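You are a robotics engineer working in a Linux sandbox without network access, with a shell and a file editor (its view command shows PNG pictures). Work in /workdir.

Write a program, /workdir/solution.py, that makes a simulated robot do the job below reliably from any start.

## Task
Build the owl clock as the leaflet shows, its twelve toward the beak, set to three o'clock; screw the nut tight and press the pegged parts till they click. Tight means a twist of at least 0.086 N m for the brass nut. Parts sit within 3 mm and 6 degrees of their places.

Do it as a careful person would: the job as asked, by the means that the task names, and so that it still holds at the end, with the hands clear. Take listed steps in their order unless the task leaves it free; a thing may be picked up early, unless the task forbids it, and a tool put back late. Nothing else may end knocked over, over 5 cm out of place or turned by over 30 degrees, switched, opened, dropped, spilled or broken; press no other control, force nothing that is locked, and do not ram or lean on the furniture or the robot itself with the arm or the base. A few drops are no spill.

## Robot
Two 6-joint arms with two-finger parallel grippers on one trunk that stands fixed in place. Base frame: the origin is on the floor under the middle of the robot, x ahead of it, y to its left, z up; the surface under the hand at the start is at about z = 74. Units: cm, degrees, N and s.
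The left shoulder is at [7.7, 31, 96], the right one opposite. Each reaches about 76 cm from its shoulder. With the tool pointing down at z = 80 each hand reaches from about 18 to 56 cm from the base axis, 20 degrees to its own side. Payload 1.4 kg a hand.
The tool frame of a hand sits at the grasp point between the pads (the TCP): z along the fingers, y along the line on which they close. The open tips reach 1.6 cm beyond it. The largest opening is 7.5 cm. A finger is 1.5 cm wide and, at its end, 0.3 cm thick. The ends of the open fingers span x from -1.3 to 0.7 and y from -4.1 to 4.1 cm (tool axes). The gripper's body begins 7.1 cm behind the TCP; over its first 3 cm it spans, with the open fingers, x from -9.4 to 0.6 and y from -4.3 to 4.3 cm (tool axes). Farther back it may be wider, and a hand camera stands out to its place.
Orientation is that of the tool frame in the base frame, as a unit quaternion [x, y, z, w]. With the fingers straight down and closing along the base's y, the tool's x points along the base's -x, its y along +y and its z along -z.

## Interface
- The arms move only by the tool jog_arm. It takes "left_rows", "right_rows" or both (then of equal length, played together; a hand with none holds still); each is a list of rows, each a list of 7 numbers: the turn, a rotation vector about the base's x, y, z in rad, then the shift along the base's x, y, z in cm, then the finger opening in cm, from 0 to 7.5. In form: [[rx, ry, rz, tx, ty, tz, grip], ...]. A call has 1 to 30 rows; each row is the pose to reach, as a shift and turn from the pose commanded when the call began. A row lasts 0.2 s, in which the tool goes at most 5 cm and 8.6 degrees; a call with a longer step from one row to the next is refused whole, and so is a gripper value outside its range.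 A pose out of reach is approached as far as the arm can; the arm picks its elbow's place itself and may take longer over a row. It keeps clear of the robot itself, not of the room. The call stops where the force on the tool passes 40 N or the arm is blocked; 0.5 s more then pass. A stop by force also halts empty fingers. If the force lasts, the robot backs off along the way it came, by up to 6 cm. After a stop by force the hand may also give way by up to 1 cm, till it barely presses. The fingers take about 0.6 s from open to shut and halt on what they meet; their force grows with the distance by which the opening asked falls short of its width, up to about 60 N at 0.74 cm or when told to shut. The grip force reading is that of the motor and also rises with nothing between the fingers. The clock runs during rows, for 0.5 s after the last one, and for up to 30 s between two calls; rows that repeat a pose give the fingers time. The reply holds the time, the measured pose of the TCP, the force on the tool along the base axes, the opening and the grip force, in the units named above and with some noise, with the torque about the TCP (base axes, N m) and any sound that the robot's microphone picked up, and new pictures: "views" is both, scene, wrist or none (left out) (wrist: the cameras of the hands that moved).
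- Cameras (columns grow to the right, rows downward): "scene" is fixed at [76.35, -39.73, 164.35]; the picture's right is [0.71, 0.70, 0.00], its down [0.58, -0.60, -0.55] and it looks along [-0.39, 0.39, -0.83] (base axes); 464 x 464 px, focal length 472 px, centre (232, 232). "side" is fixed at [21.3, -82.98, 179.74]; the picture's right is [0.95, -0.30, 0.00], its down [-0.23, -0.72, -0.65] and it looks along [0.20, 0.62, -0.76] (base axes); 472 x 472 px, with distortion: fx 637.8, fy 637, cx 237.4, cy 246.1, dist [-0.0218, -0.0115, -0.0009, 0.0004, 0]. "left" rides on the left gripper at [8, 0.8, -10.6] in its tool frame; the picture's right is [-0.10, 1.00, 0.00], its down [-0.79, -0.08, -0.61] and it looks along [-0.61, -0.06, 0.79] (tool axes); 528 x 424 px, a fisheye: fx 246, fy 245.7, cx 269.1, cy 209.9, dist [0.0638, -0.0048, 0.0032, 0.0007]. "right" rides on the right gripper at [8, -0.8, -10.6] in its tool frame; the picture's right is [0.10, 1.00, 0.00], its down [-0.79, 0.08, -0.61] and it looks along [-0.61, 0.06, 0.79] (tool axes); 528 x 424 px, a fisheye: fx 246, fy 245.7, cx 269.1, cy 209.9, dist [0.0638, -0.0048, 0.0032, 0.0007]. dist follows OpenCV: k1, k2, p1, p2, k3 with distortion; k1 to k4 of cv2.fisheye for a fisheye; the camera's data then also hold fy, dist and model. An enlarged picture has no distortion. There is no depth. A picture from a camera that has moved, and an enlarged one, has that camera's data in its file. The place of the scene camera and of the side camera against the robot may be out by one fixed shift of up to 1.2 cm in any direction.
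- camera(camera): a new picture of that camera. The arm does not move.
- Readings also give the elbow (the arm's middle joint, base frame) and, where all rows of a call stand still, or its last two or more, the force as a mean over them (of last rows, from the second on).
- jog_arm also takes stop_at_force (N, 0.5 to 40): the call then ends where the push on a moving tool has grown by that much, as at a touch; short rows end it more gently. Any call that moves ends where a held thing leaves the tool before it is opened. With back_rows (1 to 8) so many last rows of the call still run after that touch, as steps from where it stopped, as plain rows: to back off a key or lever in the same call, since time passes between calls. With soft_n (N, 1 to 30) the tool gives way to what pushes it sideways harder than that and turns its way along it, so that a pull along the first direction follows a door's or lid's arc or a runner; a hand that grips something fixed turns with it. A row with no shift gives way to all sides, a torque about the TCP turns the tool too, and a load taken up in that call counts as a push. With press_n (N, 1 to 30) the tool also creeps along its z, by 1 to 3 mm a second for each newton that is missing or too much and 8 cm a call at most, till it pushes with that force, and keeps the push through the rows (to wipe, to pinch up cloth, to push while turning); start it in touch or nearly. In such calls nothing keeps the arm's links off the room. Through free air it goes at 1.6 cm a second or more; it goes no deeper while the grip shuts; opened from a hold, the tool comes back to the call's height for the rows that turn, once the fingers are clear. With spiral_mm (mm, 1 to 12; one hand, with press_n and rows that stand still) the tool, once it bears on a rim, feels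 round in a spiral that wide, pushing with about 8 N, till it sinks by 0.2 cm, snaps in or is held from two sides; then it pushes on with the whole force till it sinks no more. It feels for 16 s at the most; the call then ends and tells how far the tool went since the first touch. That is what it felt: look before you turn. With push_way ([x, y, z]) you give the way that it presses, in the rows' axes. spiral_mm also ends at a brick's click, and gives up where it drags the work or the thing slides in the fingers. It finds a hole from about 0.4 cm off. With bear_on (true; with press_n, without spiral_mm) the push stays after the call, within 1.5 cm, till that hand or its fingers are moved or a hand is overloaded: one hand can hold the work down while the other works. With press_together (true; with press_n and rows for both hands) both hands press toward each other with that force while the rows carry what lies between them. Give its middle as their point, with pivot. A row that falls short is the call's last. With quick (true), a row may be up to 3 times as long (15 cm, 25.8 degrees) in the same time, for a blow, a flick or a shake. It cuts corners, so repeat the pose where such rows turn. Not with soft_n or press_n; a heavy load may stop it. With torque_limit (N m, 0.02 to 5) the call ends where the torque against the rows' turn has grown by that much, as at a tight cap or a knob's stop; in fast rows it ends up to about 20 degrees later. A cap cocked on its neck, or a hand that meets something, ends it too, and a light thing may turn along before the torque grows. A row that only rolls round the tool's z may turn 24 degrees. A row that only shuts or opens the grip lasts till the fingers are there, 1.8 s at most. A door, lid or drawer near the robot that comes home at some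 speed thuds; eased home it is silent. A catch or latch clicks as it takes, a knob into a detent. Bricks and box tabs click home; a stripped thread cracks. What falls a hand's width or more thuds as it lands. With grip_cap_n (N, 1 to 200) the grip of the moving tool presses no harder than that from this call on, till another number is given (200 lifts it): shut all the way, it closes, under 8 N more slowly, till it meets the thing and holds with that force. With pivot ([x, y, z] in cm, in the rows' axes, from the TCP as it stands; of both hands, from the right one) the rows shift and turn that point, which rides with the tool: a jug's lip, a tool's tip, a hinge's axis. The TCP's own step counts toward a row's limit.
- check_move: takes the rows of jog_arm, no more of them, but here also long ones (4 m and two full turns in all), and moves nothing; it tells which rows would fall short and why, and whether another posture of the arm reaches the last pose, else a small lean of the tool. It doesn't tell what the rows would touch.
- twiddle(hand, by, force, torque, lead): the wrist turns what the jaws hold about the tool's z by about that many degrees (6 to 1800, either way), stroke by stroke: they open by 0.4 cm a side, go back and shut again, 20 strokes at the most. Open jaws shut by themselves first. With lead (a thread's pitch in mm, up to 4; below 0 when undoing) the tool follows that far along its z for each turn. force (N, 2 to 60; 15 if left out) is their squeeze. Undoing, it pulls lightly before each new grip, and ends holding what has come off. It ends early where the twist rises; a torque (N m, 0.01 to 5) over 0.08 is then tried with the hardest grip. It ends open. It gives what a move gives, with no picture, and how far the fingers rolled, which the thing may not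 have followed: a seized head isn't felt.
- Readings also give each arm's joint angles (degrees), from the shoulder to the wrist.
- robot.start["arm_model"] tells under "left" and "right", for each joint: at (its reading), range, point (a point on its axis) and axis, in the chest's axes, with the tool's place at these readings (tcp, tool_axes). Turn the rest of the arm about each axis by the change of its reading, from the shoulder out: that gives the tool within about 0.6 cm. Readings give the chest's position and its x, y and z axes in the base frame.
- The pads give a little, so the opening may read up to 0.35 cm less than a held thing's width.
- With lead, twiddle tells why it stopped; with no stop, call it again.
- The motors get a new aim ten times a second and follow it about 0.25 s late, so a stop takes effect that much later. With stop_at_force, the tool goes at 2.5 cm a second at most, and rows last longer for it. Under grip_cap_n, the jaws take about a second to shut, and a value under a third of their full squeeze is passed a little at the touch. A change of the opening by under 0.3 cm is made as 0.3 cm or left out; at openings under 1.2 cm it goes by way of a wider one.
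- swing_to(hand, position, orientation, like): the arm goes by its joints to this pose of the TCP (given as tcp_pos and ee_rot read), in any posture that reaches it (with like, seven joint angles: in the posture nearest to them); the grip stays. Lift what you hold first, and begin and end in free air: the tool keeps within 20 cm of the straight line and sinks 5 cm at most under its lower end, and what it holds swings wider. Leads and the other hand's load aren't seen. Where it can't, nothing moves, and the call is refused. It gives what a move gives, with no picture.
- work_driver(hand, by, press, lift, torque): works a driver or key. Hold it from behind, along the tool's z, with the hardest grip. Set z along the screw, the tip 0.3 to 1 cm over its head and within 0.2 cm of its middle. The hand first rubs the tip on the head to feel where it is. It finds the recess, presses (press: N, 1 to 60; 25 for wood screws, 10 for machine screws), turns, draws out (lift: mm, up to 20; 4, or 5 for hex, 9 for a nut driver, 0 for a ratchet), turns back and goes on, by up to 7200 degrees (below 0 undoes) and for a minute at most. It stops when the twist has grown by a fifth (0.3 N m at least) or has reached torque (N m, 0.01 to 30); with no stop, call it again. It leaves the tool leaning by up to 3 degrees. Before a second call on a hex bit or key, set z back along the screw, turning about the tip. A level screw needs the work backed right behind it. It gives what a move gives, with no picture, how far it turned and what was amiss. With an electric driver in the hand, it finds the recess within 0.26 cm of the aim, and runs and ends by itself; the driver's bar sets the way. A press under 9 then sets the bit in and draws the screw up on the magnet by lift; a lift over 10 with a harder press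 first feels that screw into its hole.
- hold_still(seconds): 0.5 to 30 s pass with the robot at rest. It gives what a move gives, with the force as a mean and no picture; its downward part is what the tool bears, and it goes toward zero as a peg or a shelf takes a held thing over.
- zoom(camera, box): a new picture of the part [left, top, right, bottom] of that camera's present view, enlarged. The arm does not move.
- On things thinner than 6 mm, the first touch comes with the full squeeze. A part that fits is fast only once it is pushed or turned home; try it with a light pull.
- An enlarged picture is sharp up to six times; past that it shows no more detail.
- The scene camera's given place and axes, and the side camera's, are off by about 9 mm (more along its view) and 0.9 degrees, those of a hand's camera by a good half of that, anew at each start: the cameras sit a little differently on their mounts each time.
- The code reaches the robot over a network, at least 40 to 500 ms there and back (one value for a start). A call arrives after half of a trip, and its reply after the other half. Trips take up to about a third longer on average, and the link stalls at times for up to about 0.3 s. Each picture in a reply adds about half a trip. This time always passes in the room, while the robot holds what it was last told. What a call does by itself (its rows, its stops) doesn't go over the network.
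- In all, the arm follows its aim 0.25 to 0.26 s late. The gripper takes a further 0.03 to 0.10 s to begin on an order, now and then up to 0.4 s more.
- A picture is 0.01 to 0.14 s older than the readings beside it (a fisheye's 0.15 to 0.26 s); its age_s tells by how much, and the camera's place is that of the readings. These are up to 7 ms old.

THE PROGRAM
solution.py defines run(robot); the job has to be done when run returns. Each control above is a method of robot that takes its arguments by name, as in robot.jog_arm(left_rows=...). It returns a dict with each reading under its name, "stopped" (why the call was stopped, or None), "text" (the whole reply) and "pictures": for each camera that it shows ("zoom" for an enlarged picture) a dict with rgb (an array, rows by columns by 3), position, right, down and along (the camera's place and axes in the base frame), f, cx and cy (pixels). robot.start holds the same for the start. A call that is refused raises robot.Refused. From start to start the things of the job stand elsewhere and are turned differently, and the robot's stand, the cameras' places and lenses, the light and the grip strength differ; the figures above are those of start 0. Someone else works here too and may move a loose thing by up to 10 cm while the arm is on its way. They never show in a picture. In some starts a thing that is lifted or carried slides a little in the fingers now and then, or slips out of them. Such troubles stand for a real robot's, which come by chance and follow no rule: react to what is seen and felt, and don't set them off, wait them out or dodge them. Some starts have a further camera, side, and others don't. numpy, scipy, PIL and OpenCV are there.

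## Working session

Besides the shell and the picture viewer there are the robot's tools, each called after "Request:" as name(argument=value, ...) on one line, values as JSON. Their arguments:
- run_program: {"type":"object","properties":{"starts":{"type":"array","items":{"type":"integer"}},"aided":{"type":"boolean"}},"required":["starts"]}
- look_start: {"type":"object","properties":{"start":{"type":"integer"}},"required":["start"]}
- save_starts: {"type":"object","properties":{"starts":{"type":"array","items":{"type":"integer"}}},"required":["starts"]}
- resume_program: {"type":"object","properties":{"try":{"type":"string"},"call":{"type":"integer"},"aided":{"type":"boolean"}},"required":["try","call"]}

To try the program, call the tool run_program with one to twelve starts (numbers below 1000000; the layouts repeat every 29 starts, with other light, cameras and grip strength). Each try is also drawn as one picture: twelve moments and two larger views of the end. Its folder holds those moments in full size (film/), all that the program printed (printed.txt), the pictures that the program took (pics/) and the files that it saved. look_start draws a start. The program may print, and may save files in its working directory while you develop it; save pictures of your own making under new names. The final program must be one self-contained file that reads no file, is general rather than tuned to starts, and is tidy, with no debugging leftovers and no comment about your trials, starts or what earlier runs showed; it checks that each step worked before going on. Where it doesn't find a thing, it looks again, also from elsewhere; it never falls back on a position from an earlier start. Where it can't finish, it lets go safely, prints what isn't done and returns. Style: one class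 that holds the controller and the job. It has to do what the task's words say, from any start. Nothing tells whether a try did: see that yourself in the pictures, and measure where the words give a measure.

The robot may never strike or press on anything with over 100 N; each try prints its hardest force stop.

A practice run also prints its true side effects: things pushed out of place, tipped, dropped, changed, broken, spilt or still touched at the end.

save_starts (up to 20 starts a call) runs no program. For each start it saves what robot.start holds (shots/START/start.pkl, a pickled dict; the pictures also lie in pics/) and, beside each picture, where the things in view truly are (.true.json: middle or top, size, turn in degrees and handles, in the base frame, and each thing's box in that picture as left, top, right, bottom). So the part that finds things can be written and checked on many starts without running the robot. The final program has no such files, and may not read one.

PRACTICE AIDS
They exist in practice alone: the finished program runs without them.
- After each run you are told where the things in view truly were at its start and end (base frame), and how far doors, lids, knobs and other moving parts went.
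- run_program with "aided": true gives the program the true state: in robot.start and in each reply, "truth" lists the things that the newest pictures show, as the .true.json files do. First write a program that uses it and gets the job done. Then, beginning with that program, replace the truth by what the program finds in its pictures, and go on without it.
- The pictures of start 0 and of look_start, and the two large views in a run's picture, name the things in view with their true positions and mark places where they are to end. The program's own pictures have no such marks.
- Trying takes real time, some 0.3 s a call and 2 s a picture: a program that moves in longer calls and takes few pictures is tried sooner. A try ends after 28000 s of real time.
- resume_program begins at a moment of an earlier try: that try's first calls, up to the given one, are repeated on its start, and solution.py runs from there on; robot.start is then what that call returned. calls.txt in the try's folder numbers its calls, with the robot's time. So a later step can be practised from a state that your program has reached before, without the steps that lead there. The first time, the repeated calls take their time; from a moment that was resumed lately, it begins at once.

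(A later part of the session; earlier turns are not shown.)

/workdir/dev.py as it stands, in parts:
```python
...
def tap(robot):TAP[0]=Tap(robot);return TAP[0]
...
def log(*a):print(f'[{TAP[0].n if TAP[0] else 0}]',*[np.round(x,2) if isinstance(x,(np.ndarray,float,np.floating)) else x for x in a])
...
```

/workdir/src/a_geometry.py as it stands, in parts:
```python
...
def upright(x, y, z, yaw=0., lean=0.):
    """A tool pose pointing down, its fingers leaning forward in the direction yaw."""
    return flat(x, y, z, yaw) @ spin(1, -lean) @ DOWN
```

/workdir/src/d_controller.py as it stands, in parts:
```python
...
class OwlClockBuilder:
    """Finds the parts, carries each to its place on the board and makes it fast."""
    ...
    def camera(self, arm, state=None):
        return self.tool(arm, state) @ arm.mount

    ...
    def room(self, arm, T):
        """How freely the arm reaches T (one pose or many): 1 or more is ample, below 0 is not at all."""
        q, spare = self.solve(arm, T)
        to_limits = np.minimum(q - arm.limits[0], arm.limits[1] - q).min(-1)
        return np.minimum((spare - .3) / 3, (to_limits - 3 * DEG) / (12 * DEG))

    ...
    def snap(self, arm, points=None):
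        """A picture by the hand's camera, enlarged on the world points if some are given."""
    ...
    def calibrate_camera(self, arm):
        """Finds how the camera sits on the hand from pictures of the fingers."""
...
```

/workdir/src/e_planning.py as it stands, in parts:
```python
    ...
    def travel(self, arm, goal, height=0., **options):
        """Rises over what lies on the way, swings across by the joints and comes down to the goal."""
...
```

```bash
cd /workdir && cat src/f_skills.py dev.py exp.py solution.py
```

```text
    # -------------------------------------------------------------- taking and laying down

    def look_at(self, arm, thing, span=0.):
        picture = self.snap(arm, None if thing is self.board else self.bounds(thing, 1 + span))
        turns = [0.] if thing.kind in ROUND or not span else np.arange(-2, 3) * 6 * DEG
        return self.measure(arm, picture, thing, span, turns)

    def pick(self, arm, part, grasp):
        """Takes a part with a grasp and lifts it a little. Returns whether it is in the hand."""
        self.use(arm)
        goal = self.place(part) @ grasp.tool
        heights = self.relief(part, .5)
        arm.grip = next((gap for gap in self.openings(grasp)
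                         if self.clearance(heights, goal, self.hand_points(arm, gap)) > .05), self.openings(grasp)[-1])
        above = grasp.high - grasp.low + .6
        self.travel(arm, raised(goal, 5), hold=1)
        if not self.look_at(arm, part, 1.8):
            return False
        for _ in range(4):
            self.approach(arm, raised(self.place(part) @ grasp.tool, above))
            if not self.look_at(arm, part):
                return False
            miss = (self.place(part) @ grasp.tool - self.tool(arm))[:3, 3]
            log('pick hover', miss)
            if np.linalg.norm(miss[:2]) < .22:
                break
        for _ in range(3):
            drop = (self.place(part) @ grasp.tool - self.tool(arm))[2, 3]
            if drop < -.07:
                self.shift(arm, self.place(part) @ grasp.tool, speed=.5, hold=1)
        log('pick at', six(inverse(self.place(part) @ grasp.tool) @ self.tool(arm)))
        self.set_grip(arm, 0, grip_cap_n=30)
        log('gap', arm.gap, grasp.width, self.reply[arm.hand + '_gripper_force'])
        self.loosen(part, .3)
        self.look_at(arm, part, .6)
        part.in_hand = inverse(self.tool(arm)) @ self.place(part)
        log('in hand', six(grasp.tool @ part.in_hand))
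        arm.holds = part
        self.shift(arm, raised(self.tool(arm), 1.5), hold=1)
        fit = self.measure_held(arm, self.snap(arm, self.bounds(part, 1)), HELD_SPREAD)
        log('lifted', six(grasp.tool @ part.in_hand), fit and fit.score)
        return bool(fit)

    def let_go(self, arm, on=None, spare=1.):
        part = arm.holds
        place = self.place(part)
        arm.holds = None
        self.put(part, place, on, .3)
        self.set_grip(arm, arm.gap + spare)

    def lay_down(self, arm, spot):
        part = arm.holds
        self.travel(arm, raised(spot @ inverse(part.in_hand), 2.5), hold=1)
        self.approach(arm, raised(spot @ inverse(part.in_hand), .8))
        self.creep(arm, [0, 0, TABLE - self.place(part)[2, 3] - .2])
        self.let_go(arm)
        part.z = TABLE
        self.shift(arm, raised(self.tool(arm), 3), hold=1)
        return self.look_at(arm, part, .8)

    # -------------------------------------------------------------- fitting a part

    def look_at_work(self, arm, job):
        """Measures the board, the held part and what it is to go on. Returns whether that succeeded."""
        part, goal = arm.holds, self.goal_of(job)
        fits = [self.measure(arm, self.snap(arm), self.board)]
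        picture = self.snap(arm, np.vstack([self.bounds(part, 1), apply(goal, stack(circle(2.5), 0))]))
        held = self.measure_held(arm, picture, HELD_SPREAD)
        fits += [self.measure(arm, picture, thing) for thing in self.lying() if thing.done and thing.kind != 'face'
                 and np.linalg.norm((self.place(thing) - goal)[:2, 3]) < 1] if job.top > 6 else [self.measure(arm, picture, self.board)]
        log('  look', [fit and round(float(fit.score), 2) for fit in (held, *fits)])
        return bool(held and any(fits))

    def line_up(self, arm, job, turn, offset):
        """Brings the held part just over its peg, so that a dip will land it there."""
        def mouth():
            goal = self.goal_of(job) @ flat(yaw=turn)
            return flat(*offset, job.top - job.place[2, 3]) @ goal

        fresh = False
        for count in range(16):
            arc = self.slopes(arm)[:3, 1]
            self.approach(arm, pose(arc * HOVER / arc[2]) @ mouth() @ inverse(arm.holds.in_hand), 1 / (1.3 + count))
            tolerance = job.slack * (.4 + .04 * count)
            miss = np.linalg.norm(self.landing_miss(arm, mouth())[:2])
            if miss < tolerance or count == 0:
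                if not self.look_at_work(arm, job):
                    return None
                miss = np.linalg.norm(self.landing_miss(arm, mouth())[:2])
                if miss < 1.3 * tolerance:
                    break
        log('lined up', count, self.landing_miss(arm, mouth()) / UNITS, self.miss(arm, mouth())[2])
        return mouth()

    def thread_on(self, arm, job, turn):
        """Lowers the held part over its peg or shaft. Returns whether it went on."""
        part = arm.holds
        self.travel(arm, raised(self.goal_of(job) @ flat(yaw=turn), job.top - job.place[2, 3] + 2) @ inverse(part.in_hand), hold=1)
        if not self.look_at_work(arm, job):
            return False
        for attempt in range(8):
            offset = .025 * attempt * np.array([np.cos(2.4 * attempt), np.sin(2.4 * attempt)])
            mouth = self.line_up(arm, job, turn, offset)
            if mouth is None:
                return False
            self.dip(arm, .7 - self.miss(arm, mouth)[2])
            log('dipped', self.miss(arm, mouth) / UNITS)
            if self.miss(arm, mouth)[2] > .22:
                return True
        return False

    def slide_down(self, arm, job):
        """Slides a part that is on its peg down to its seat. Returns how far above the seat it stays."""
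        goal = self.goal_of(job)
        for attempt in range(6):
            miss = self.miss(arm, goal)
            self.shift(arm, pose(miss[:3] - [0, 0, min(.5, job.firm + .3 * attempt)]) @ self.tool(arm), speed=.4, hold=1)
            log('slid', self.miss(arm, goal)[:3], force(self, arm))
            if self.miss(arm, goal)[2] > (-1.1 if job.kind == 'nut' else -.3):
                break
        return -self.miss(arm, goal)[2]

    def press_home(self, arm, job, forces):
        """Presses harder and harder till it clicks."""
        self.sounds = []
        for newtons in forces:
            reply = self.push(arm, newtons)
            log('push', newtons, force(self, arm), self.miss(arm, self.goal_of(job))[:3] if arm.holds else '')
            if self.sounds or reply['stopped']:
                break
        self.relax(arm)
        return any('snap' in sound or 'click' in sound for sound in self.sounds)

    # -------------------------------------------------------------- the nut

    def stroke_range(self, arm, place):
        """The headings between which the upright hand can turn round a place, the one to start from first."""
        outward = np.arctan2(*(place[:3, 3] - arm.shoulder)[1::-1])
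        headings = outward + np.arange(110, -111, -5) * DEG
        free = self.room(arm, pose(place[:3, 3] + [0, 0, 2]) @ spin(2, headings) @ DOWN) > .15
        runs = [[heading for _, heading in run] for fits, run in itertools.groupby(zip(free, headings), lambda pair: pair[0]) if fits]
        longest = max(runs, key=len, default=[0., 0.])
        return longest[0], longest[-1]

    def swing_round(self, arm, centre, angle, rise=0.):
        """The joints' path that turns the tool by an angle about the vertical through a centre."""
        here = pose(-centre) @ self.tool(arm)
        return [self.joints_for(arm, pose(centre) @ flat(z=rise, yaw=turn) @ here)
                for turn in np.linspace(0, angle, int(abs(angle) / (6 * DEG)) + 2)]

    def heading(self, arm):
        return yaw_of(self.tool(arm) @ DOWN)

    def turn_nut(self, arm, end, force, **options):
        """Turns the held nut clockwise up to a heading while pressing it down."""
        angle = -((self.heading(arm) - end) % (2 * np.pi))
        path = self.swing_round(arm, self.place(arm.holds)[:3, 3], angle)
        return self.glide(arm, [q + self.strain(arm, force, q) for q in path], **options)

    def retake_nut(self, arm, nut, start):
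        """Opens, turns back above the nut and comes down round it again."""
        centre = self.place(nut)[:3, 3]
        self.shift(arm, raised(self.tool(arm), 3))
        self.anchor(arm)
        self.glide(arm, self.swing_round(arm, centre, (start - self.heading(arm)) % (2 * np.pi)))
        goal = lambda: flat(*self.place(nut)[:3, 3], start) @ upright(-.15, 0, 1.5 + .3)
        self.approach(arm, raised(goal(), 1.2))
        self.measure(arm, self.snap(arm), self.board)
        fit = self.look_at(arm, nut)
        for _ in range(3):
            if (goal() - self.tool(arm))[2, 3] < -.07:
                self.shift(arm, goal(), speed=.5, hold=1)
        log('retake', fit and fit.score, fit and fit.step[:3], six(inverse(goal()) @ self.tool(arm)))
"""development wrapper: concatenates src/*.py, logs calls and fits"""
import re,glob,os,pickle,sys,time
import numpy as np
from PIL import Image
np.set_printoptions(precision=3,suppress=True,linewidth=170)
def source(): return ''.join(open(f).read() for f in sorted(glob.glob('/workdir/src/*.py')))
import linecache
_s=source();linecache.cache['owl']=(len(_s),None,_s.splitlines(True),'owl')
exec(compile(_s,'owl','exec'),globals())
NAMES={'owl wing':'wing','owl foot':'foot','owl beak':'beak','eye disc':'eye','owl pupil':'pupil','clock movement':'movement','clock face':'face','brass nut':'nut','centre cap':'cap','hour hand':'hour','minute hand':'minute','owl board':'board'}
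MID=dict(wing=-.8,foot=-.35,beak=-.5,movement=.7,hour=1.38,minute=2.17,board=3.95)
def truepose(t):
    k=NAMES[t['name']];return flat(t['centre'][0],t['centre'][1],t['foot_top_z'][0],(t['yaw']-(90 if k=='hour' else 0))*DEG)@flat(0,-MID.get(k,0))
def six(T): return np.r_[T[:3,3],turn_of(T)/DEG].round(2)
def drawfit(picture,fit,crop=True,size=400):
    im=picture['rgb'].copy();u=project(picture,apply(fit.pose,fit.edges.points));k=1.
    if crop and len(u):
        c=(u.max(0)+u.min(0))/2;s=max(40,np.ptp(u,axis=0).max()/2*1.25+10);k=size/(2*s)
        im=cv2.warpAffine(im,np.array([[k,0,-(c[0]-s)*k+(k-1)/2],[0,k,-(c[1]-s)*k+(k-1)/2]]),(size,size),flags=cv2.INTER_CUBIC);u=(u-c+s)*k
    for p,g in zip(u,fit.good):cv2.circle(im,(int(p[0]),int(p[1])),1,(0,255,0) if g else (255,0,255),-1)
    return im
class Tap:
    """counts calls; keeps last truth"""
    def __init__(s,r):s._r=r;s.start=r.start;s.Refused=r.Refused;s.n=0;s.truth=r.start.get('truth');s.log=[]
    def __getattr__(s,name):
        def f(**k):
            r=getattr(s._r,name)(**k);s.n+=1
            if r.get('truth'):s.truth=r['truth']
            odd=[l for l in r.get('text','').splitlines() if not re.match(r'(time_s|(left|right)_[a-z_ ]+|stops so far|chest \w+):|(left|right) joints allow',l)]
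            if (odd or r.get('stopped')) and name not in('zoom','camera'):print(f'   [{s.n} {name}]',r.get('stopped'),'|',' / '.join(odd)[:400])
            s.log.append((name,k,{a:b for a,b in r.items() if a!='pictures'}))
            return r
        return f
    def __getstate__(s):return {}
    def __setstate__(s,d):pass
FITS=[None];SAVE=[True];TAP=[None]
_fit=fit_edges
def fit_edges(picture,model,*a,**k):
    f=_fit(picture,model,*a,**k);FITS[0]=f
    if SAVE[0] and TAP[0]:
        kind=next((n for n,m in MODELS.items() if m is model),'shaft' if model is SHAFT_ABOVE_FACE else 'fingers');os.makedirs('fits',exist_ok=True)
        Image.fromarray(drawfit(picture,f)).save(f'fits/{TAP[0].n:04d}_{kind}.jpg',quality=88)
        if f.score<.6:pickle.dump(({x:y for x,y in picture.items() if x!='smooth'},kind,a,k),open(f'fits/{TAP[0].n:04d}_{kind}.pkl','wb'))
    return f
def tap(robot):TAP[0]=Tap(robot);return TAP[0]
def checkpoint(job,name):
    d={k:v for k,v in vars(job).items() if k not in('robot','reply')};pickle.dump((d,job.robot.start,job.robot.n),open(name+'.pkl','wb'));print('checkpoint',name,'call',job.robot.n)
def restore(cls,robot,path):
    d,start,n=pickle.load(open(path,'rb'));job=cls.__new__(cls);vars(job).update(d);job.robot=tap(robot);job.reply=robot.start;job.robot.start=start;job.robot.n=n
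    for t in job.things:t.model=SHAFT_ABOVE_FACE if t.kind=='movement' and job.named('face')[0].done else MODELS[t.kind]
    return job
def log(*a):print(f'[{TAP[0].n if TAP[0] else 0}]',*[np.round(x,2) if isinstance(x,(np.ndarray,float,np.floating)) else x for x in a])
def rel(j,kind):
    "true pose of the named things in the true board frame"
    T=[t for t in j.robot.truth if t['name']=='owl board']
    if not T:return None
    B=inverse(truepose(T[0]));return [(six(B@truepose(t))[[0,1,2,5]].tolist(),t['tilt']) for t in j.robot.truth if NAMES[t['name']]==kind and np.linalg.norm((B@truepose(t))[:2,3])<13]
def force(j,arm):return np.array(j.reply.get(arm.hand+'_mean force') or j.reply[arm.hand+'_contact_force'])
UNITS=np.array([1,1,1,DEG,DEG,DEG])
from dev import *
def setup(robot):
    j=OwlClockBuilder(tap(robot));L,R=j.arms
    for t in robot.start['truth']:j.add_thing(NAMES[t['name']],truepose(t)@flat(z=74-t['foot_top_z'][0]))
    j.board=B=j.named('board')[0];j.steps=leaflet_steps()
    for arm in (R,L):
        s=1 if arm is L else -1;j.use(arm)
        j.travel(arm,upright(36,s*35,90));j.calibrate_camera(arm)
        c=flat(0,-12*(s<0))@j.place(B)@flat(0,4)
        for dx,dy,z,yaw,lean in[(0,0,88,0,8),(-2,3,84,-50,0),(-2,-3,84,50,0),(2,0,86,0,20),(-4,-4,82,-100,0),(-4,4,86,90,-8),(-6,0,81,10,8)]:
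            az=np.arctan2(c[1,3]-s*30,c[0,3]-6);G=upright(c[0,3]+dx,c[1,3]+dy,z,az+yaw*DEG,lean*DEG)
            if j.room(arm,G)<0:continue
            j.travel(arm,G,hold=1);f=j.measure(arm,j.snap(arm),B,span=2.5 if z==88 else 0)
            if not f:log('board fit failed')
    return j
def fetch(j,job):
    part=min([p for p in j.named(job.kind) if not p.done],key=lambda p:j.plan(job,p).cost)
    for k in range(4):
        p=j.plan(job,part);log('plan',job.kind,p.arm.hand,p.grasp.heading/DEG,p.grasp.lean/DEG,p.cost,None if p.spot is None else six(p.spot))
        if not j.pick(p.arm,part,p.grasp):raise RuntimeError('pick failed')
        if p.spot is None:return p,part
        log('laid',bool(j.lay_down(p.arm,p.spot)))
def offset(j,arm,goal):
    "held part relative to its goal: world shift, rotation"
    P=j.place(arm.holds);return np.r_[(P-goal)[:3,3],turn_of(P@inverse(goal))/DEG]
def look(j,arm,job,goal):
    part=arm.holds;base=j.board if job.top<6 else j.named('movement')[0]
    a=j.measure(arm,j.snap(arm),j.board)
    pic=j.snap(arm,np.vstack([j.bounds(part,1),apply(goal,stack(circle(2.5),0))]))
    b=j.measure_held(arm,pic,HELD_SPREAD);c=j.measure(arm,pic,base)
    return [f and round(float(f.score),2) for f in(a,b,c)]
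def hover(j,p,job):
    arm=p.arm;part=arm.holds;goal=lambda:j.goal_of(job)@flat(yaw=p.turn);h=job.top-job.place[2,3]
    j.travel(arm,raised(goal()@inverse(part.in_hand),h+2),hold=1);log('above',look(j,arm,job,goal()),offset(j,arm,goal()))
    for k in range(5):
        j.approach(arm,raised(goal()@inverse(part.in_hand),h+.3));s=look(j,arm,job,goal());e=offset(j,arm,goal());log('hover',s,e)
        if np.linalg.norm(e[:2])<.07:break
    return goal,h
def wiggle(j,arm,a0=1.2,a1=3.2,n=29,per=7):
    q=backward(arm.shoulder,arm.aim)[0];k=np.arange(n);a=np.linspace(a0,a1,n)*DEG
    return j.play(arm,[forward(arm.shoulder,q+[0,0,0,r*np.cos(t),r*np.sin(t),0]) for r,t in zip(a,k*2*np.pi/per)]+[arm.aim])
import sys
sys.path.insert(0,'/workdir')
from exp import *
def run(robot):
    j=restore(OwlClockBuilder,robot,'/workdir/runs/018_start0/step9.pkl');j.steps=leaflet_steps();M=j.named('movement')[0]
    B=lambda t:six(inverse(j.place(j.board))@j.place(t))
    T=lambda:log('   truth',rel(j,'nut'),rel(j,'face'),rel(j,'movement'),[t['yaw'] for t in j.robot.truth if t['name']=='owl board'])
    for n,job in list(enumerate(j.steps))[10:]:
        p,part=fetch(j,job);arm=p.arm
        if not j.thread_on(arm,job,p.turn):log('FAILED');return
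        j.slide_down(arm,job);j.look_at_work(arm,job);log(j.miss(arm,j.goal_of(job))/UNITS,rel(j,job.kind))
        if job.kind=='nut':
            nut=part;start,end=j.stroke_range(arm,j.place(nut))
            for k in range(14):
                h0=j.heading(arm);r=j.turn_nut(arm,end,3,speed=3,torque_limit=.06,hold=1)
                log('turned',(h0-j.heading(arm))%(2*np.pi)/DEG,B(nut),force(j,arm),r[arm.hand+'_ft_torque'])
                if not r['stopped']:j.relax(arm)
                else:j.snap(arm,j.bounds(nut,1));T()
                j.let_go(arm,j.board,spare=2.5);j.loosen(nut,.1)
                j.retake_nut(arm,nut,start);j.set_grip(arm,0,grip_cap_n=15);nut.in_hand=inverse(j.tool(arm))@j.place(nut);arm.holds=nut;T()
                if r['stopped'] and k>7:break
            j.set_grip(arm,0,grip_cap_n=40)
            for k in range(14):
                h0=j.heading(arm);r=j.turn_nut(arm,h0-6*DEG,6,speed=1,hold=2);j.snap(arm,j.bounds(nut,1))
                log('step',wrap(h0-j.heading(arm))/DEG,force(j,arm),r[arm.hand+'_ft_torque'],(backward(arm.shoulder,arm.aim)[0]-arm.q)[5]/DEG);T()
            j.relax(arm)
        elif job.kind!='face':j.press_home(arm,job,(5,8,11,14,17,20,23))
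        j.let_go(arm,j.board);part.done=True;M.model=SHAFT_ABOVE_FACE;j.loosen(M,.15)
        j.shift(arm,raised(j.tool(arm),3),hold=1);j.measure(arm,j.snap(arm),j.board);g=j.look_at(arm,M,.5)
        part.z=rel(j,job.kind)[0][0][2];f=j.look_at(arm,part,.5)
        log('DONE',job.kind,f and f.score,g and g.score,B(part),B(M),rel(j,job.kind),rel(j,'movement'),rel(j,'face'));checkpoint(j,f'step{n}')
```

View /workdir/start0/pics/000_scene.png

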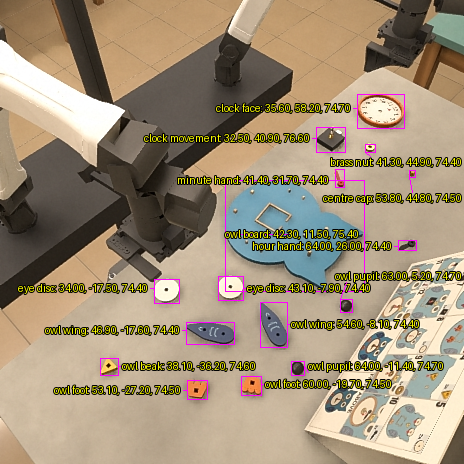

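```bash
cd /workdir && cat mont.py lay.py t2.py ed.py && ls shots/1 shots/1/pics && python3 mont.py tmp/m.png 3 1 shots/{1,4,9}/pics/000_left.png shots/{1,4,9}/pics/000_right.png && cat shots/1/pics/000_scene.true.json | head -c 2500
```

```text
import sys
from PIL import Image
def mont(files,out,cols=3,scale=1.0):
    ims=[Image.open(f).convert('RGB') if isinstance(f,str) else f for f in files]
    ims=[i.resize((int(i.width*scale),int(i.height*scale)),Image.LANCZOS) for i in ims]
    w=max(i.width for i in ims);h=max(i.height for i in ims)
    rows=(len(ims)+cols-1)//cols
    M=Image.new('RGB',(w*cols,h*rows))
    for k,i in enumerate(ims): M.paste(i,((k%cols)*w,(k//cols)*h))
    M.save(out)
if __name__=='__main__':
    mont(sys.argv[4:],sys.argv[1],int(sys.argv[2]),float(sys.argv[3]))
import json,os,glob,numpy as np
from shapes import *
def layout(n):
    D=[]
    for f in sorted(glob.glob(f'shots/{n}/pics/*.true.json')):
        t=json.load(open(f));t=t if isinstance(t,list) else t.get('things',t)
        for o in t:
            if o['name'] in NAMES and not any(d['name']==o['name'] and np.allclose(d['centre'],o['centre'],atol=.2) for d in D):D.append(o)
    return D
if __name__=='__main__':
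  for n in range(15):
    D=layout(n);s=pickle.load(open(f'shots/{n}/start.pkl','rb'))
    print(n,len(D),' '.join(f"{NAMES[o['name']][:4]}({o['centre'][0]:.0f},{o['centre'][1]:.0f},{o['yaw']:.0f})" for o in sorted(D,key=lambda o:list(NAMES).index(o['name']))),np.round(s['left_tcp_pos']),np.round(s['right_tcp_pos']))
from dev import *
from lay import layout
print(len(FINGER_POINTS))
for n in map(int,sys.argv[1:]):
    j=OwlClockBuilder(Record(start=pickle.load(open(f'shots/{n}/start.pkl','rb'))))
    for t in layout(n):j.add_thing(NAMES[t['name']],truepose(t))
    j.board=j.named('board')[0];out=[];t0=time.time()
    for job in leaflet_steps():
        part=[p for p in j.named(job.kind) if not p.done][0];s=job.kind+':'
        for k in range(3):
            p=j.plan(job,part)
            if not np.isfinite(p.cost):s+='NONE';break
            s+=f"{p.arm.hand[0]}{p.grasp.lean/DEG:.0f}"
            if p.spot is None:s+=f"={p.cost:.1f}";break
            s+=f"({p.spot[0,3]:.0f},{p.spot[1,3]:.0f})";j.put(part,p.spot)
        j.put(part,j.goal_of(job),j.board);part.done=True;out.append(s)
    print(n,round(time.time()-t0),' '.join(out))
def sub(p,*pairs):
    s=open(p).read()
    for a,b in pairs:
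        assert a in s,(p,a)
        s=s.replace(a,b,1)
    open(p,'w').write(s)
def between(p,a,b,new):
    s=open(p).read();i=s.index(a);k=s.index(b,i) if b else len(s)
    open(p,'w').write(s[:i]+new+s[k:])
shots/1:
pics
start.pkl

shots/1/pics:
000_left.json
000_left.png
000_left.true.json
000_right.json
000_right.png
000_right.true.json
000_scene.json
000_scene.png
000_scene.true.json
000_side.json
000_side.png
000_side.true.json
{"time_s": 0.0, "things": [{"name": "owl board", "centre": [53.4, 12.1, 75.4], "size": [23.6, 28.9, 2.9], "yaw": -84.0, "tilt": 0, "foot_top_z": [74.0, 76.9], "box": [111, 192, 247, 264]}, {"name": "clock face", "centre": [53.0, 42.1, 74.7], "size": [12.3, 12.3, 1.4], "yaw": -84.0, "tilt": 0, "foot_top_z": [74.0, 75.4], "box": [78, 319, 140, 377]}, {"name": "eye disc", "centre": [66.6, -9.4, 74.4], "size": [5.2, 4.9, 0.9], "yaw": 117.0, "tilt": 0, "foot_top_z": [74.0, 74.9], "box": [175, 150, 196, 167]}, {"name": "eye disc", "centre": [49.1, -7.2, 74.4], "size": [5.2, 4.9, 0.9], "yaw": -80.0, "tilt": 0, "foot_top_z": [74.0, 74.9], "box": [232, 181, 254, 200]}, {"name": "clock movement", "centre": [41.2, 49.8, 76.6], "size": [5.2, 6.6, 5.2], "yaw": 17.0, "tilt": 0, "foot_top_z": [74.0, 79.2], "box": [120, 386, 155, 426]}, {"name": "brass nut", "centre": [38.2, 37.0, 74.4], "size": [2.4, 2.4, 0.8], "yaw": -80.0, "tilt": 0, "foot_top_z": [74.0, 74.8]}, {"name": "hour hand", "centre": [50.1, 56.3, 74.4], "size": [4.3, 1.5, 0.8], "yaw": 164.0, "tilt": 0, "foot_top_z": [74.0, 74.8], "box": [69, 405, 85, 423]}, {"name": "minute hand", "centre": [70.0, 33.4, 74.4], "size": [1.5, 5.8, 0.8], "yaw": 103.0, "tilt": 0, "foot_top_z": [74.0, 74.8], "box": [55, 274, 81, 285]}, {"name": "centre cap", "centre": [30.7, 43.0, 74.5], "size": [1.3, 1.3, 1.1], "yaw":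 28.0, "tilt": 0, "foot_top_z": [74.0, 75.1], "box": [200, 399, 207, 407]}, {"name": "owl wing", "centre": [39.3, -15.0, 74.4], "size": [3.6, 9.8, 0.9], "yaw": 170.0, "tilt": 0, "foot_top_z": [74.0, 74.9], "box": [282, 170, 309, 197]}, {"name": "owl pupil", "centre": [47.8, -17.6, 74.7], "size": [2.4, 2.4, 1.4], "yaw": 21.0, "tilt": 0, "foot_top_z": [74.0, 75.4], "box": [263, 159, 272, 169]}, {"name": "owl foot", "centre": [48.8, -35.2, 74.5], "size": [3.7, 2.9, 0.9], "yaw": 152.0, "tilt": 0, "foot_top_z": [74.0, 74.9], "box": [287, 113, 302, 126]}, {"name": "owl wing", "centre": [37.3, -31.6, 74.4], "size": [3.6, 9.8, 0.9], "yaw": -86.0, "tilt": 0, "foot_top_z": [74.0, 74.9], "box": [311, 134, 348, 151]}, {"name": "owl pupil", "centre": [32.3, -17.6, 74.7], "size": [2.4, 2.4, 1.4], "yaw": 38.0, "tilt": 0, "foot_top_z": [74.0, 75.4], "box": [320, 182, 331, 192]}, {"name": "owl foot", "centre": [57.3, -6.5, 74.5], "size": [3.7, 2.9, 0.9], "yaw": -89.0, "tilt": 0, "foot_top_z": [74.0, 74.9], "box": [205, 173, 220, 187]}, {"name": "owl beak", "centre": [54.4, -28.7, 74.6], "size": [2.8, 2.8, 1.2], "yaw": 134.0, "tilt": 
```

View /workdir/tmp/m.png

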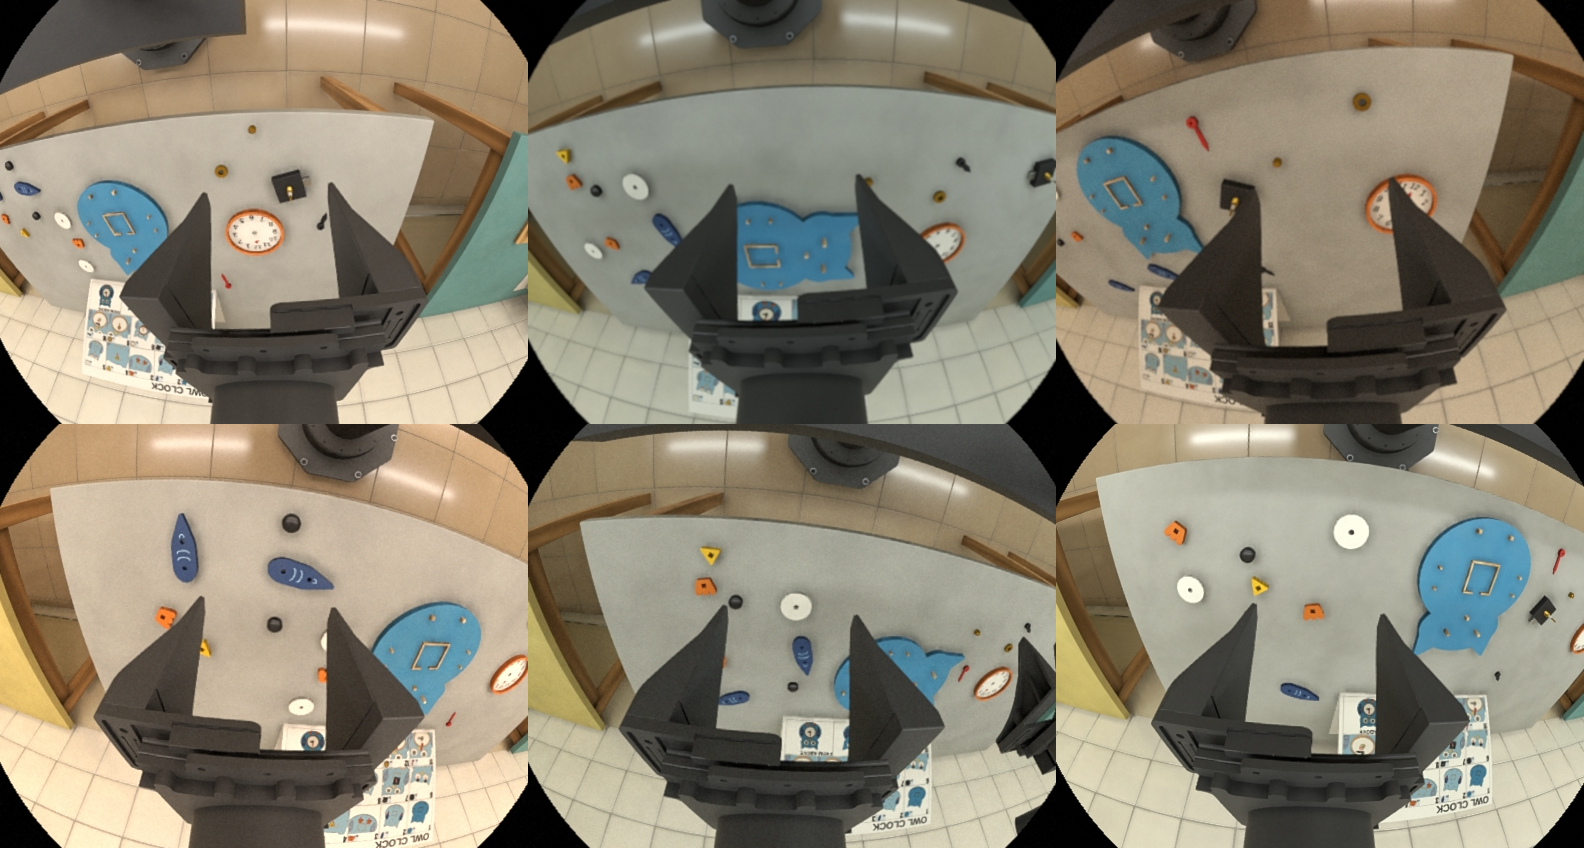

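```bash
cd /workdir && python3 mont.py tmp/m2.png 5 0.8 shots/{0,1,2,3,4,5,6,7,8,9,10,11,12,13,14}/pics/000_scene.png && python3 lay.py | cut -c1-330 && python3 -c "
import pickle,numpy as np
for n in range(15):
    s=pickle.load(open(f'shots/{n}/start.pkl','rb'));p=s['pictures']['scene'];print(n,list(s['pictures']),np.round(p['position']),p['rgb'].shape,round(p['f']),p.get('model'),p.get('dist'))
"
```

```text
0 16 wing(55,-8,-112) wing(47,-18,-60) foot(60,-20,34) foot(53,-27,-144) beak(38,-36,2) eye(43,-8,108) eye(34,-18,-165) pupi(64,-11,104) pupi(63,5,-121) move(32,41,-1) face(36,58,-36) nut(41,45,159) cap(54,45,-7) hour(64,26,-113) minu(41,32,53) boar(42,12,-82) [34. 50. 96.] [ 34. -19.  95.]
1 16 wing(39,-15,170) wing(37,-32,-86) foot(49,-35,152) foot(57,-6,-89) beak(54,-29,134) eye(67,-9,117) eye(49,-7,-80) pupi(48,-18,21) pupi(32,-18,38) move(41,50,17) face(53,42,-84) nut(38,37,-80) cap(31,43,28) hour(50,56,164) minu(70,33,103) boar(53,12,-84) [ 26.  46. 102.] [ 34. -19.  95.]
2 16 wing(32,-10,10) wing(45,-20,26) foot(26,-7,-96) foot(46,-31,-92) beak(36,-24,16) eye(53,-16,174) eye(46,-40,-65) pupi(39,-10,116) pupi(30,-18,135) move(34,38,6) face(46,35,-169) nut(54,57,178) cap(64,33,-149) hour(25,34,145) minu(34,51,57) boar(45,11,-90) [32.  9. 96.] [ 33. -22.  95.]
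3 16 wing(54,-5,-52) wing(60,-28,49) foot(42,-18,15) foot(48,-34,-110) beak(28,2,-6) eye(38,-3,13) eye(47,-25,5) pupi(28,-4,-138) pupi(35,-23,70) move(30,33,173) face(55,37,-147) nut(44,59,165) cap(36,56,-58) hour(30,44,-51) minu(40,51,-22) boar(46,14,-93) [35. 18. 95.] [26. -7. 98.]
4 16 wing(68,-28,27) wing(52,-12,107) foot(39,-31,99) foot(56,-30,67) beak(33,-30,-30) eye(58,-38,53) eye(41,-15,40) pupi(61,-14,146) pupi(42,-26,70) move(40,60,-166) face(58,41,-102) nut(45,37,-137) cap(42,24,-87) hour(39,40,57) minu(55,27,-81) boar(57,9,1) [31. 12. 96.] [ 29. -17. 100.]
5 16 wing(57,1,-104) wing(66,-6,94) foot(41,-17,-48) foot(36,-28,114) beak(32,0,85) eye(30,-12,67) eye(55,-7,-86) pupi(39,3,-124) pupi(47,-7,140) move(56,65,111) face(44,43,-74) nut(55,48,-47) cap(58,43,-112) hour(31,62,72) minu(31,38,125) boar(43,20,-91) [ 21.  51. 101.] [ 30. -40.  95.]
6 16 wing(50,-13,-97) wing(66,-23,-180) foot(60,-12,91) foot(37,-23,-71) beak(38,-8,28) eye(37,-34,-153) eye(50,-21,118) pupi(52,-31,-90) pupi(65,-5,-17) move(41,34,90) face(55,35,-174) nut(36,45,-20) cap(54,44,-47) hour(49,62,155) minu(40,27,-138) boar(46,8,-84) [31. 13. 95.] [ 27. -45.  99.]
7 16 wing(47,2,93) wing(39,-22,122) foot(57,-11,-21) foot(32,-4,-155) beak(46,-4,-56) eye(56,-22,69) eye(61,-2,81) pupi(55,-3,-10) pupi(48,-17,-148) move(42,39,-18) face(55,42,-82) nut(67,61,-57) cap(68,28,69) hour(52,54,11) minu(69,37,-169) boar(50,19,-88) [34. 20. 95.] [ 36. -47.  95.]
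8 16 wing(60,-5,-114) wing(62,-16,64) foot(31,7,44) foot(35,-20,147) beak(37,-10,-116) eye(49,-30,-22) eye(42,-4,-170) pupi(49,-19,-10) pupi(41,-17,-89) move(45,57,-153) face(66,37,-110) nut(42,33,8) cap(51,38,18) hour(65,49,48) minu(46,42,104) boar(51,14,-85) [35. 19. 95.] [ 28. -44. 100.]
9 16 wing(62,0,145) wing(70,-24,156) foot(47,-22,101) foot(34,-44,50) beak(43,-31,-59) eye(33,-17,-131) eye(44,-44,-15) pupi(38,-33,159) pupi(49,-33,-125) move(43,28,-115) face(47,55,62) nut(30,48,16) cap(37,36,-11) hour(63,27,38) minu(31,26,-82) boar(41,7,-87) [28. 43. 95.] [ 33. -22. 100.]
10 16 wing(66,-12,-111) wing(46,-13,74) foot(55,-16,-104) foot(61,-28,-138) beak(62,-20,20) eye(73,-36,44) eye(54,-24,-58) pupi(70,-24,-88) pupi(37,-25,59) move(48,31,-160) face(61,37,81) nut(38,34,-30) cap(60,27,120) hour(40,51,105) minu(39,41,153) boar(52,10,-97) [ 30.  15. 102.] [ 26. -46.  97.]
11 16 wing(52,-14,-76) wing(55,-28,44) foot(43,-11,-72) foot(37,-32,144) beak(41,-39,-111) eye(70,15,124) eye(70,-39,160) pupi(38,-21,-175) pupi(66,-17,91) move(44,52,43) face(47,29,-104) nut(33,21,-132) cap(74,24,147) hour(34,42,38) minu(58,28,14) boar(49,5,-90) [29. 42. 98.] [ 35. -27.  95.]
12 16 wing(37,-36,102) wing(69,-33,-145) foot(38,-22,-60) foot(48,-16,-87) beak(48,-23,16) eye(69,-17,-10) eye(64,-6,-64) pupi(39,-28,-76) pupi(34,-15,34) move(37,30,9) face(52,38,-155) nut(32,38,171) cap(38,22,95) hour(39,52,-135) minu(30,20,-30) boar(47,5,1) [28. 44. 99.] [ 34. -20.  96.]
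13 16 wing(56,-7,-105) wing(40,-13,44) foot(46,-32,-126) foot(30,-6,126) beak(43,-1,-53) eye(56,-15,-98) eye(36,-23,103) pupi(49,-25,25) pupi(55,0,37) move(48,64,57) face(65,48,40) nut(29,37,-163) cap(49,56,113) hour(39,54,100) minu(44,42,83) boar(45,18,-79) [37. 20. 95.] [ 28. -43.  98.]
14 16 wing(35,-37,26) wing(58,-13,-177) foot(25,-11,108) foot(33,-8,173) beak(30,-27,123) eye(41,-11,149) eye(38,-20,133) pupi(49,-16,-116) pupi(59,-24,15) move(31,36,113) face(44,31,2) nut(43,47,-133) cap(34,28,-65) hour(35,47,73) minu(57,43,-28) boar(39,10,-90) [ 25.  10. 101.] [ 33. -22.  95.]
0 ['scene', 'right', 'left', 'side'] [ 76. -40. 164.] (464, 464, 3) 472 None None
1 ['scene', 'right', 'left', 'side'] [  3.  82. 192.] (464, 464, 3) 637 None None
2 ['scene', 'right', 'left', 'side'] [ 27. 113. 173.] (464, 464, 3) 637 None None
3 ['scene', 'right', 'left', 'side'] [ 63. -61. 149.] (464, 464, 3) 500 None None
4 ['scene', 'right', 'left', 'side'] [ 58. -65. 153.] (464, 464, 3) 484 None None
5 ['scene', 'right', 'left', 'side'] [ 83. -64. 142.] (464, 464, 3) 535 None None
6 ['scene', 'right', 'left', 'side'] [ 83. -43. 173.] (464, 464, 3) 535 None None
7 ['scene', 'right', 'left', 'side'] [ 72. -58. 168.] (464, 464, 3) 477 None None
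8 ['scene', 'right', 'left', 'side'] [ 73. -86. 182.] (464, 464, 3) 637 None None
9 ['scene', 'right', 'left', 'side'] [ 19. -45. 175.] (464, 464, 3) 439 None None
10 ['scene', 'right', 'left', 'side'] [ 11. 104. 169.] (464, 464, 3) 637 None None
11 ['scene', 'right', 'left', 'side'] [ 82. -87. 180.] (464, 464, 3) 637 None None
12 ['scene', 'right', 'left', 'side'] [-23. 104. 215.] (464, 464, 3) 637 None None
13 ['scene', 'right', 'left', 'side'] [  3.  91. 140.] (464, 464, 3) 395 None None
14 ['scene', 'right', 'left', 'side'] [  7.  73. 147.] (464, 464, 3) 511 None None
```

View /workdir/tmp/m2.png

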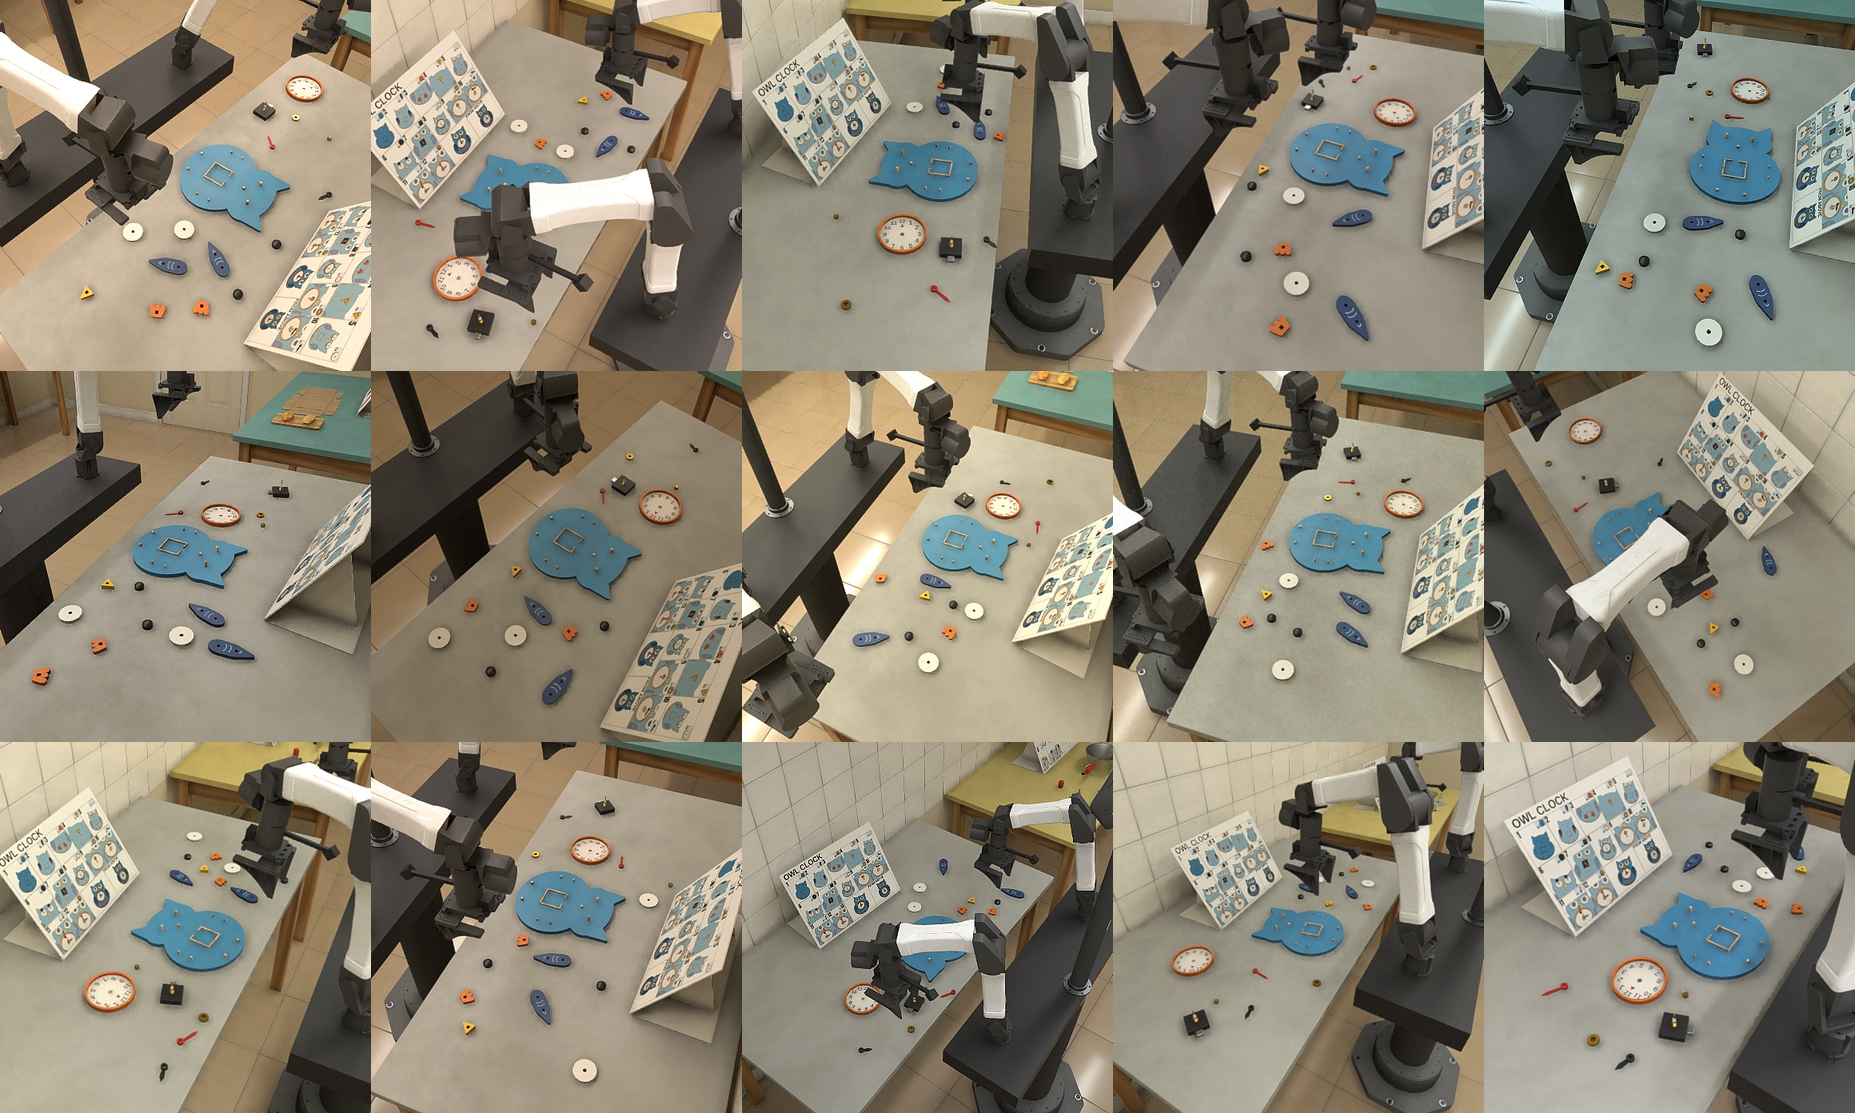

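```bash
cd /workdir && cat > solution.py <<'EOF'
import sys
sys.path.insert(0,'/workdir')
from exp import *
def run(robot):
    t0=time.time();SAVE[0]=False
    j=OwlClockBuilder(tap(robot));L,R=j.arms;data=[]
    for arm in (R,L):
        s=1 if arm is L else -1;j.use(arm);y=10+s*32
        for k,G in enumerate([upright(28,y,99,0,22*DEG),upright(47,y,97,0,28*DEG),upright(33,10+s*10,99,-s*20*DEG,22*DEG)]):
            log('room',j.room(arm,G));j.travel(arm,G,hold=1)
            if k==0:j.calibrate_camera(arm)
            p=j.snap(arm);data.append((arm.hand,{a:b for a,b in p.items() if a!='smooth'},j.camera(arm),arm.mount,arm.gap,j.robot.truth))
    pickle.dump(data,open('survey.pkl','wb'));print('real',t0,time.time(),time.time()-t0,j.robot.n,os.getpid(),os.uname().nodename)
EOF
```

```text
(no output)
```

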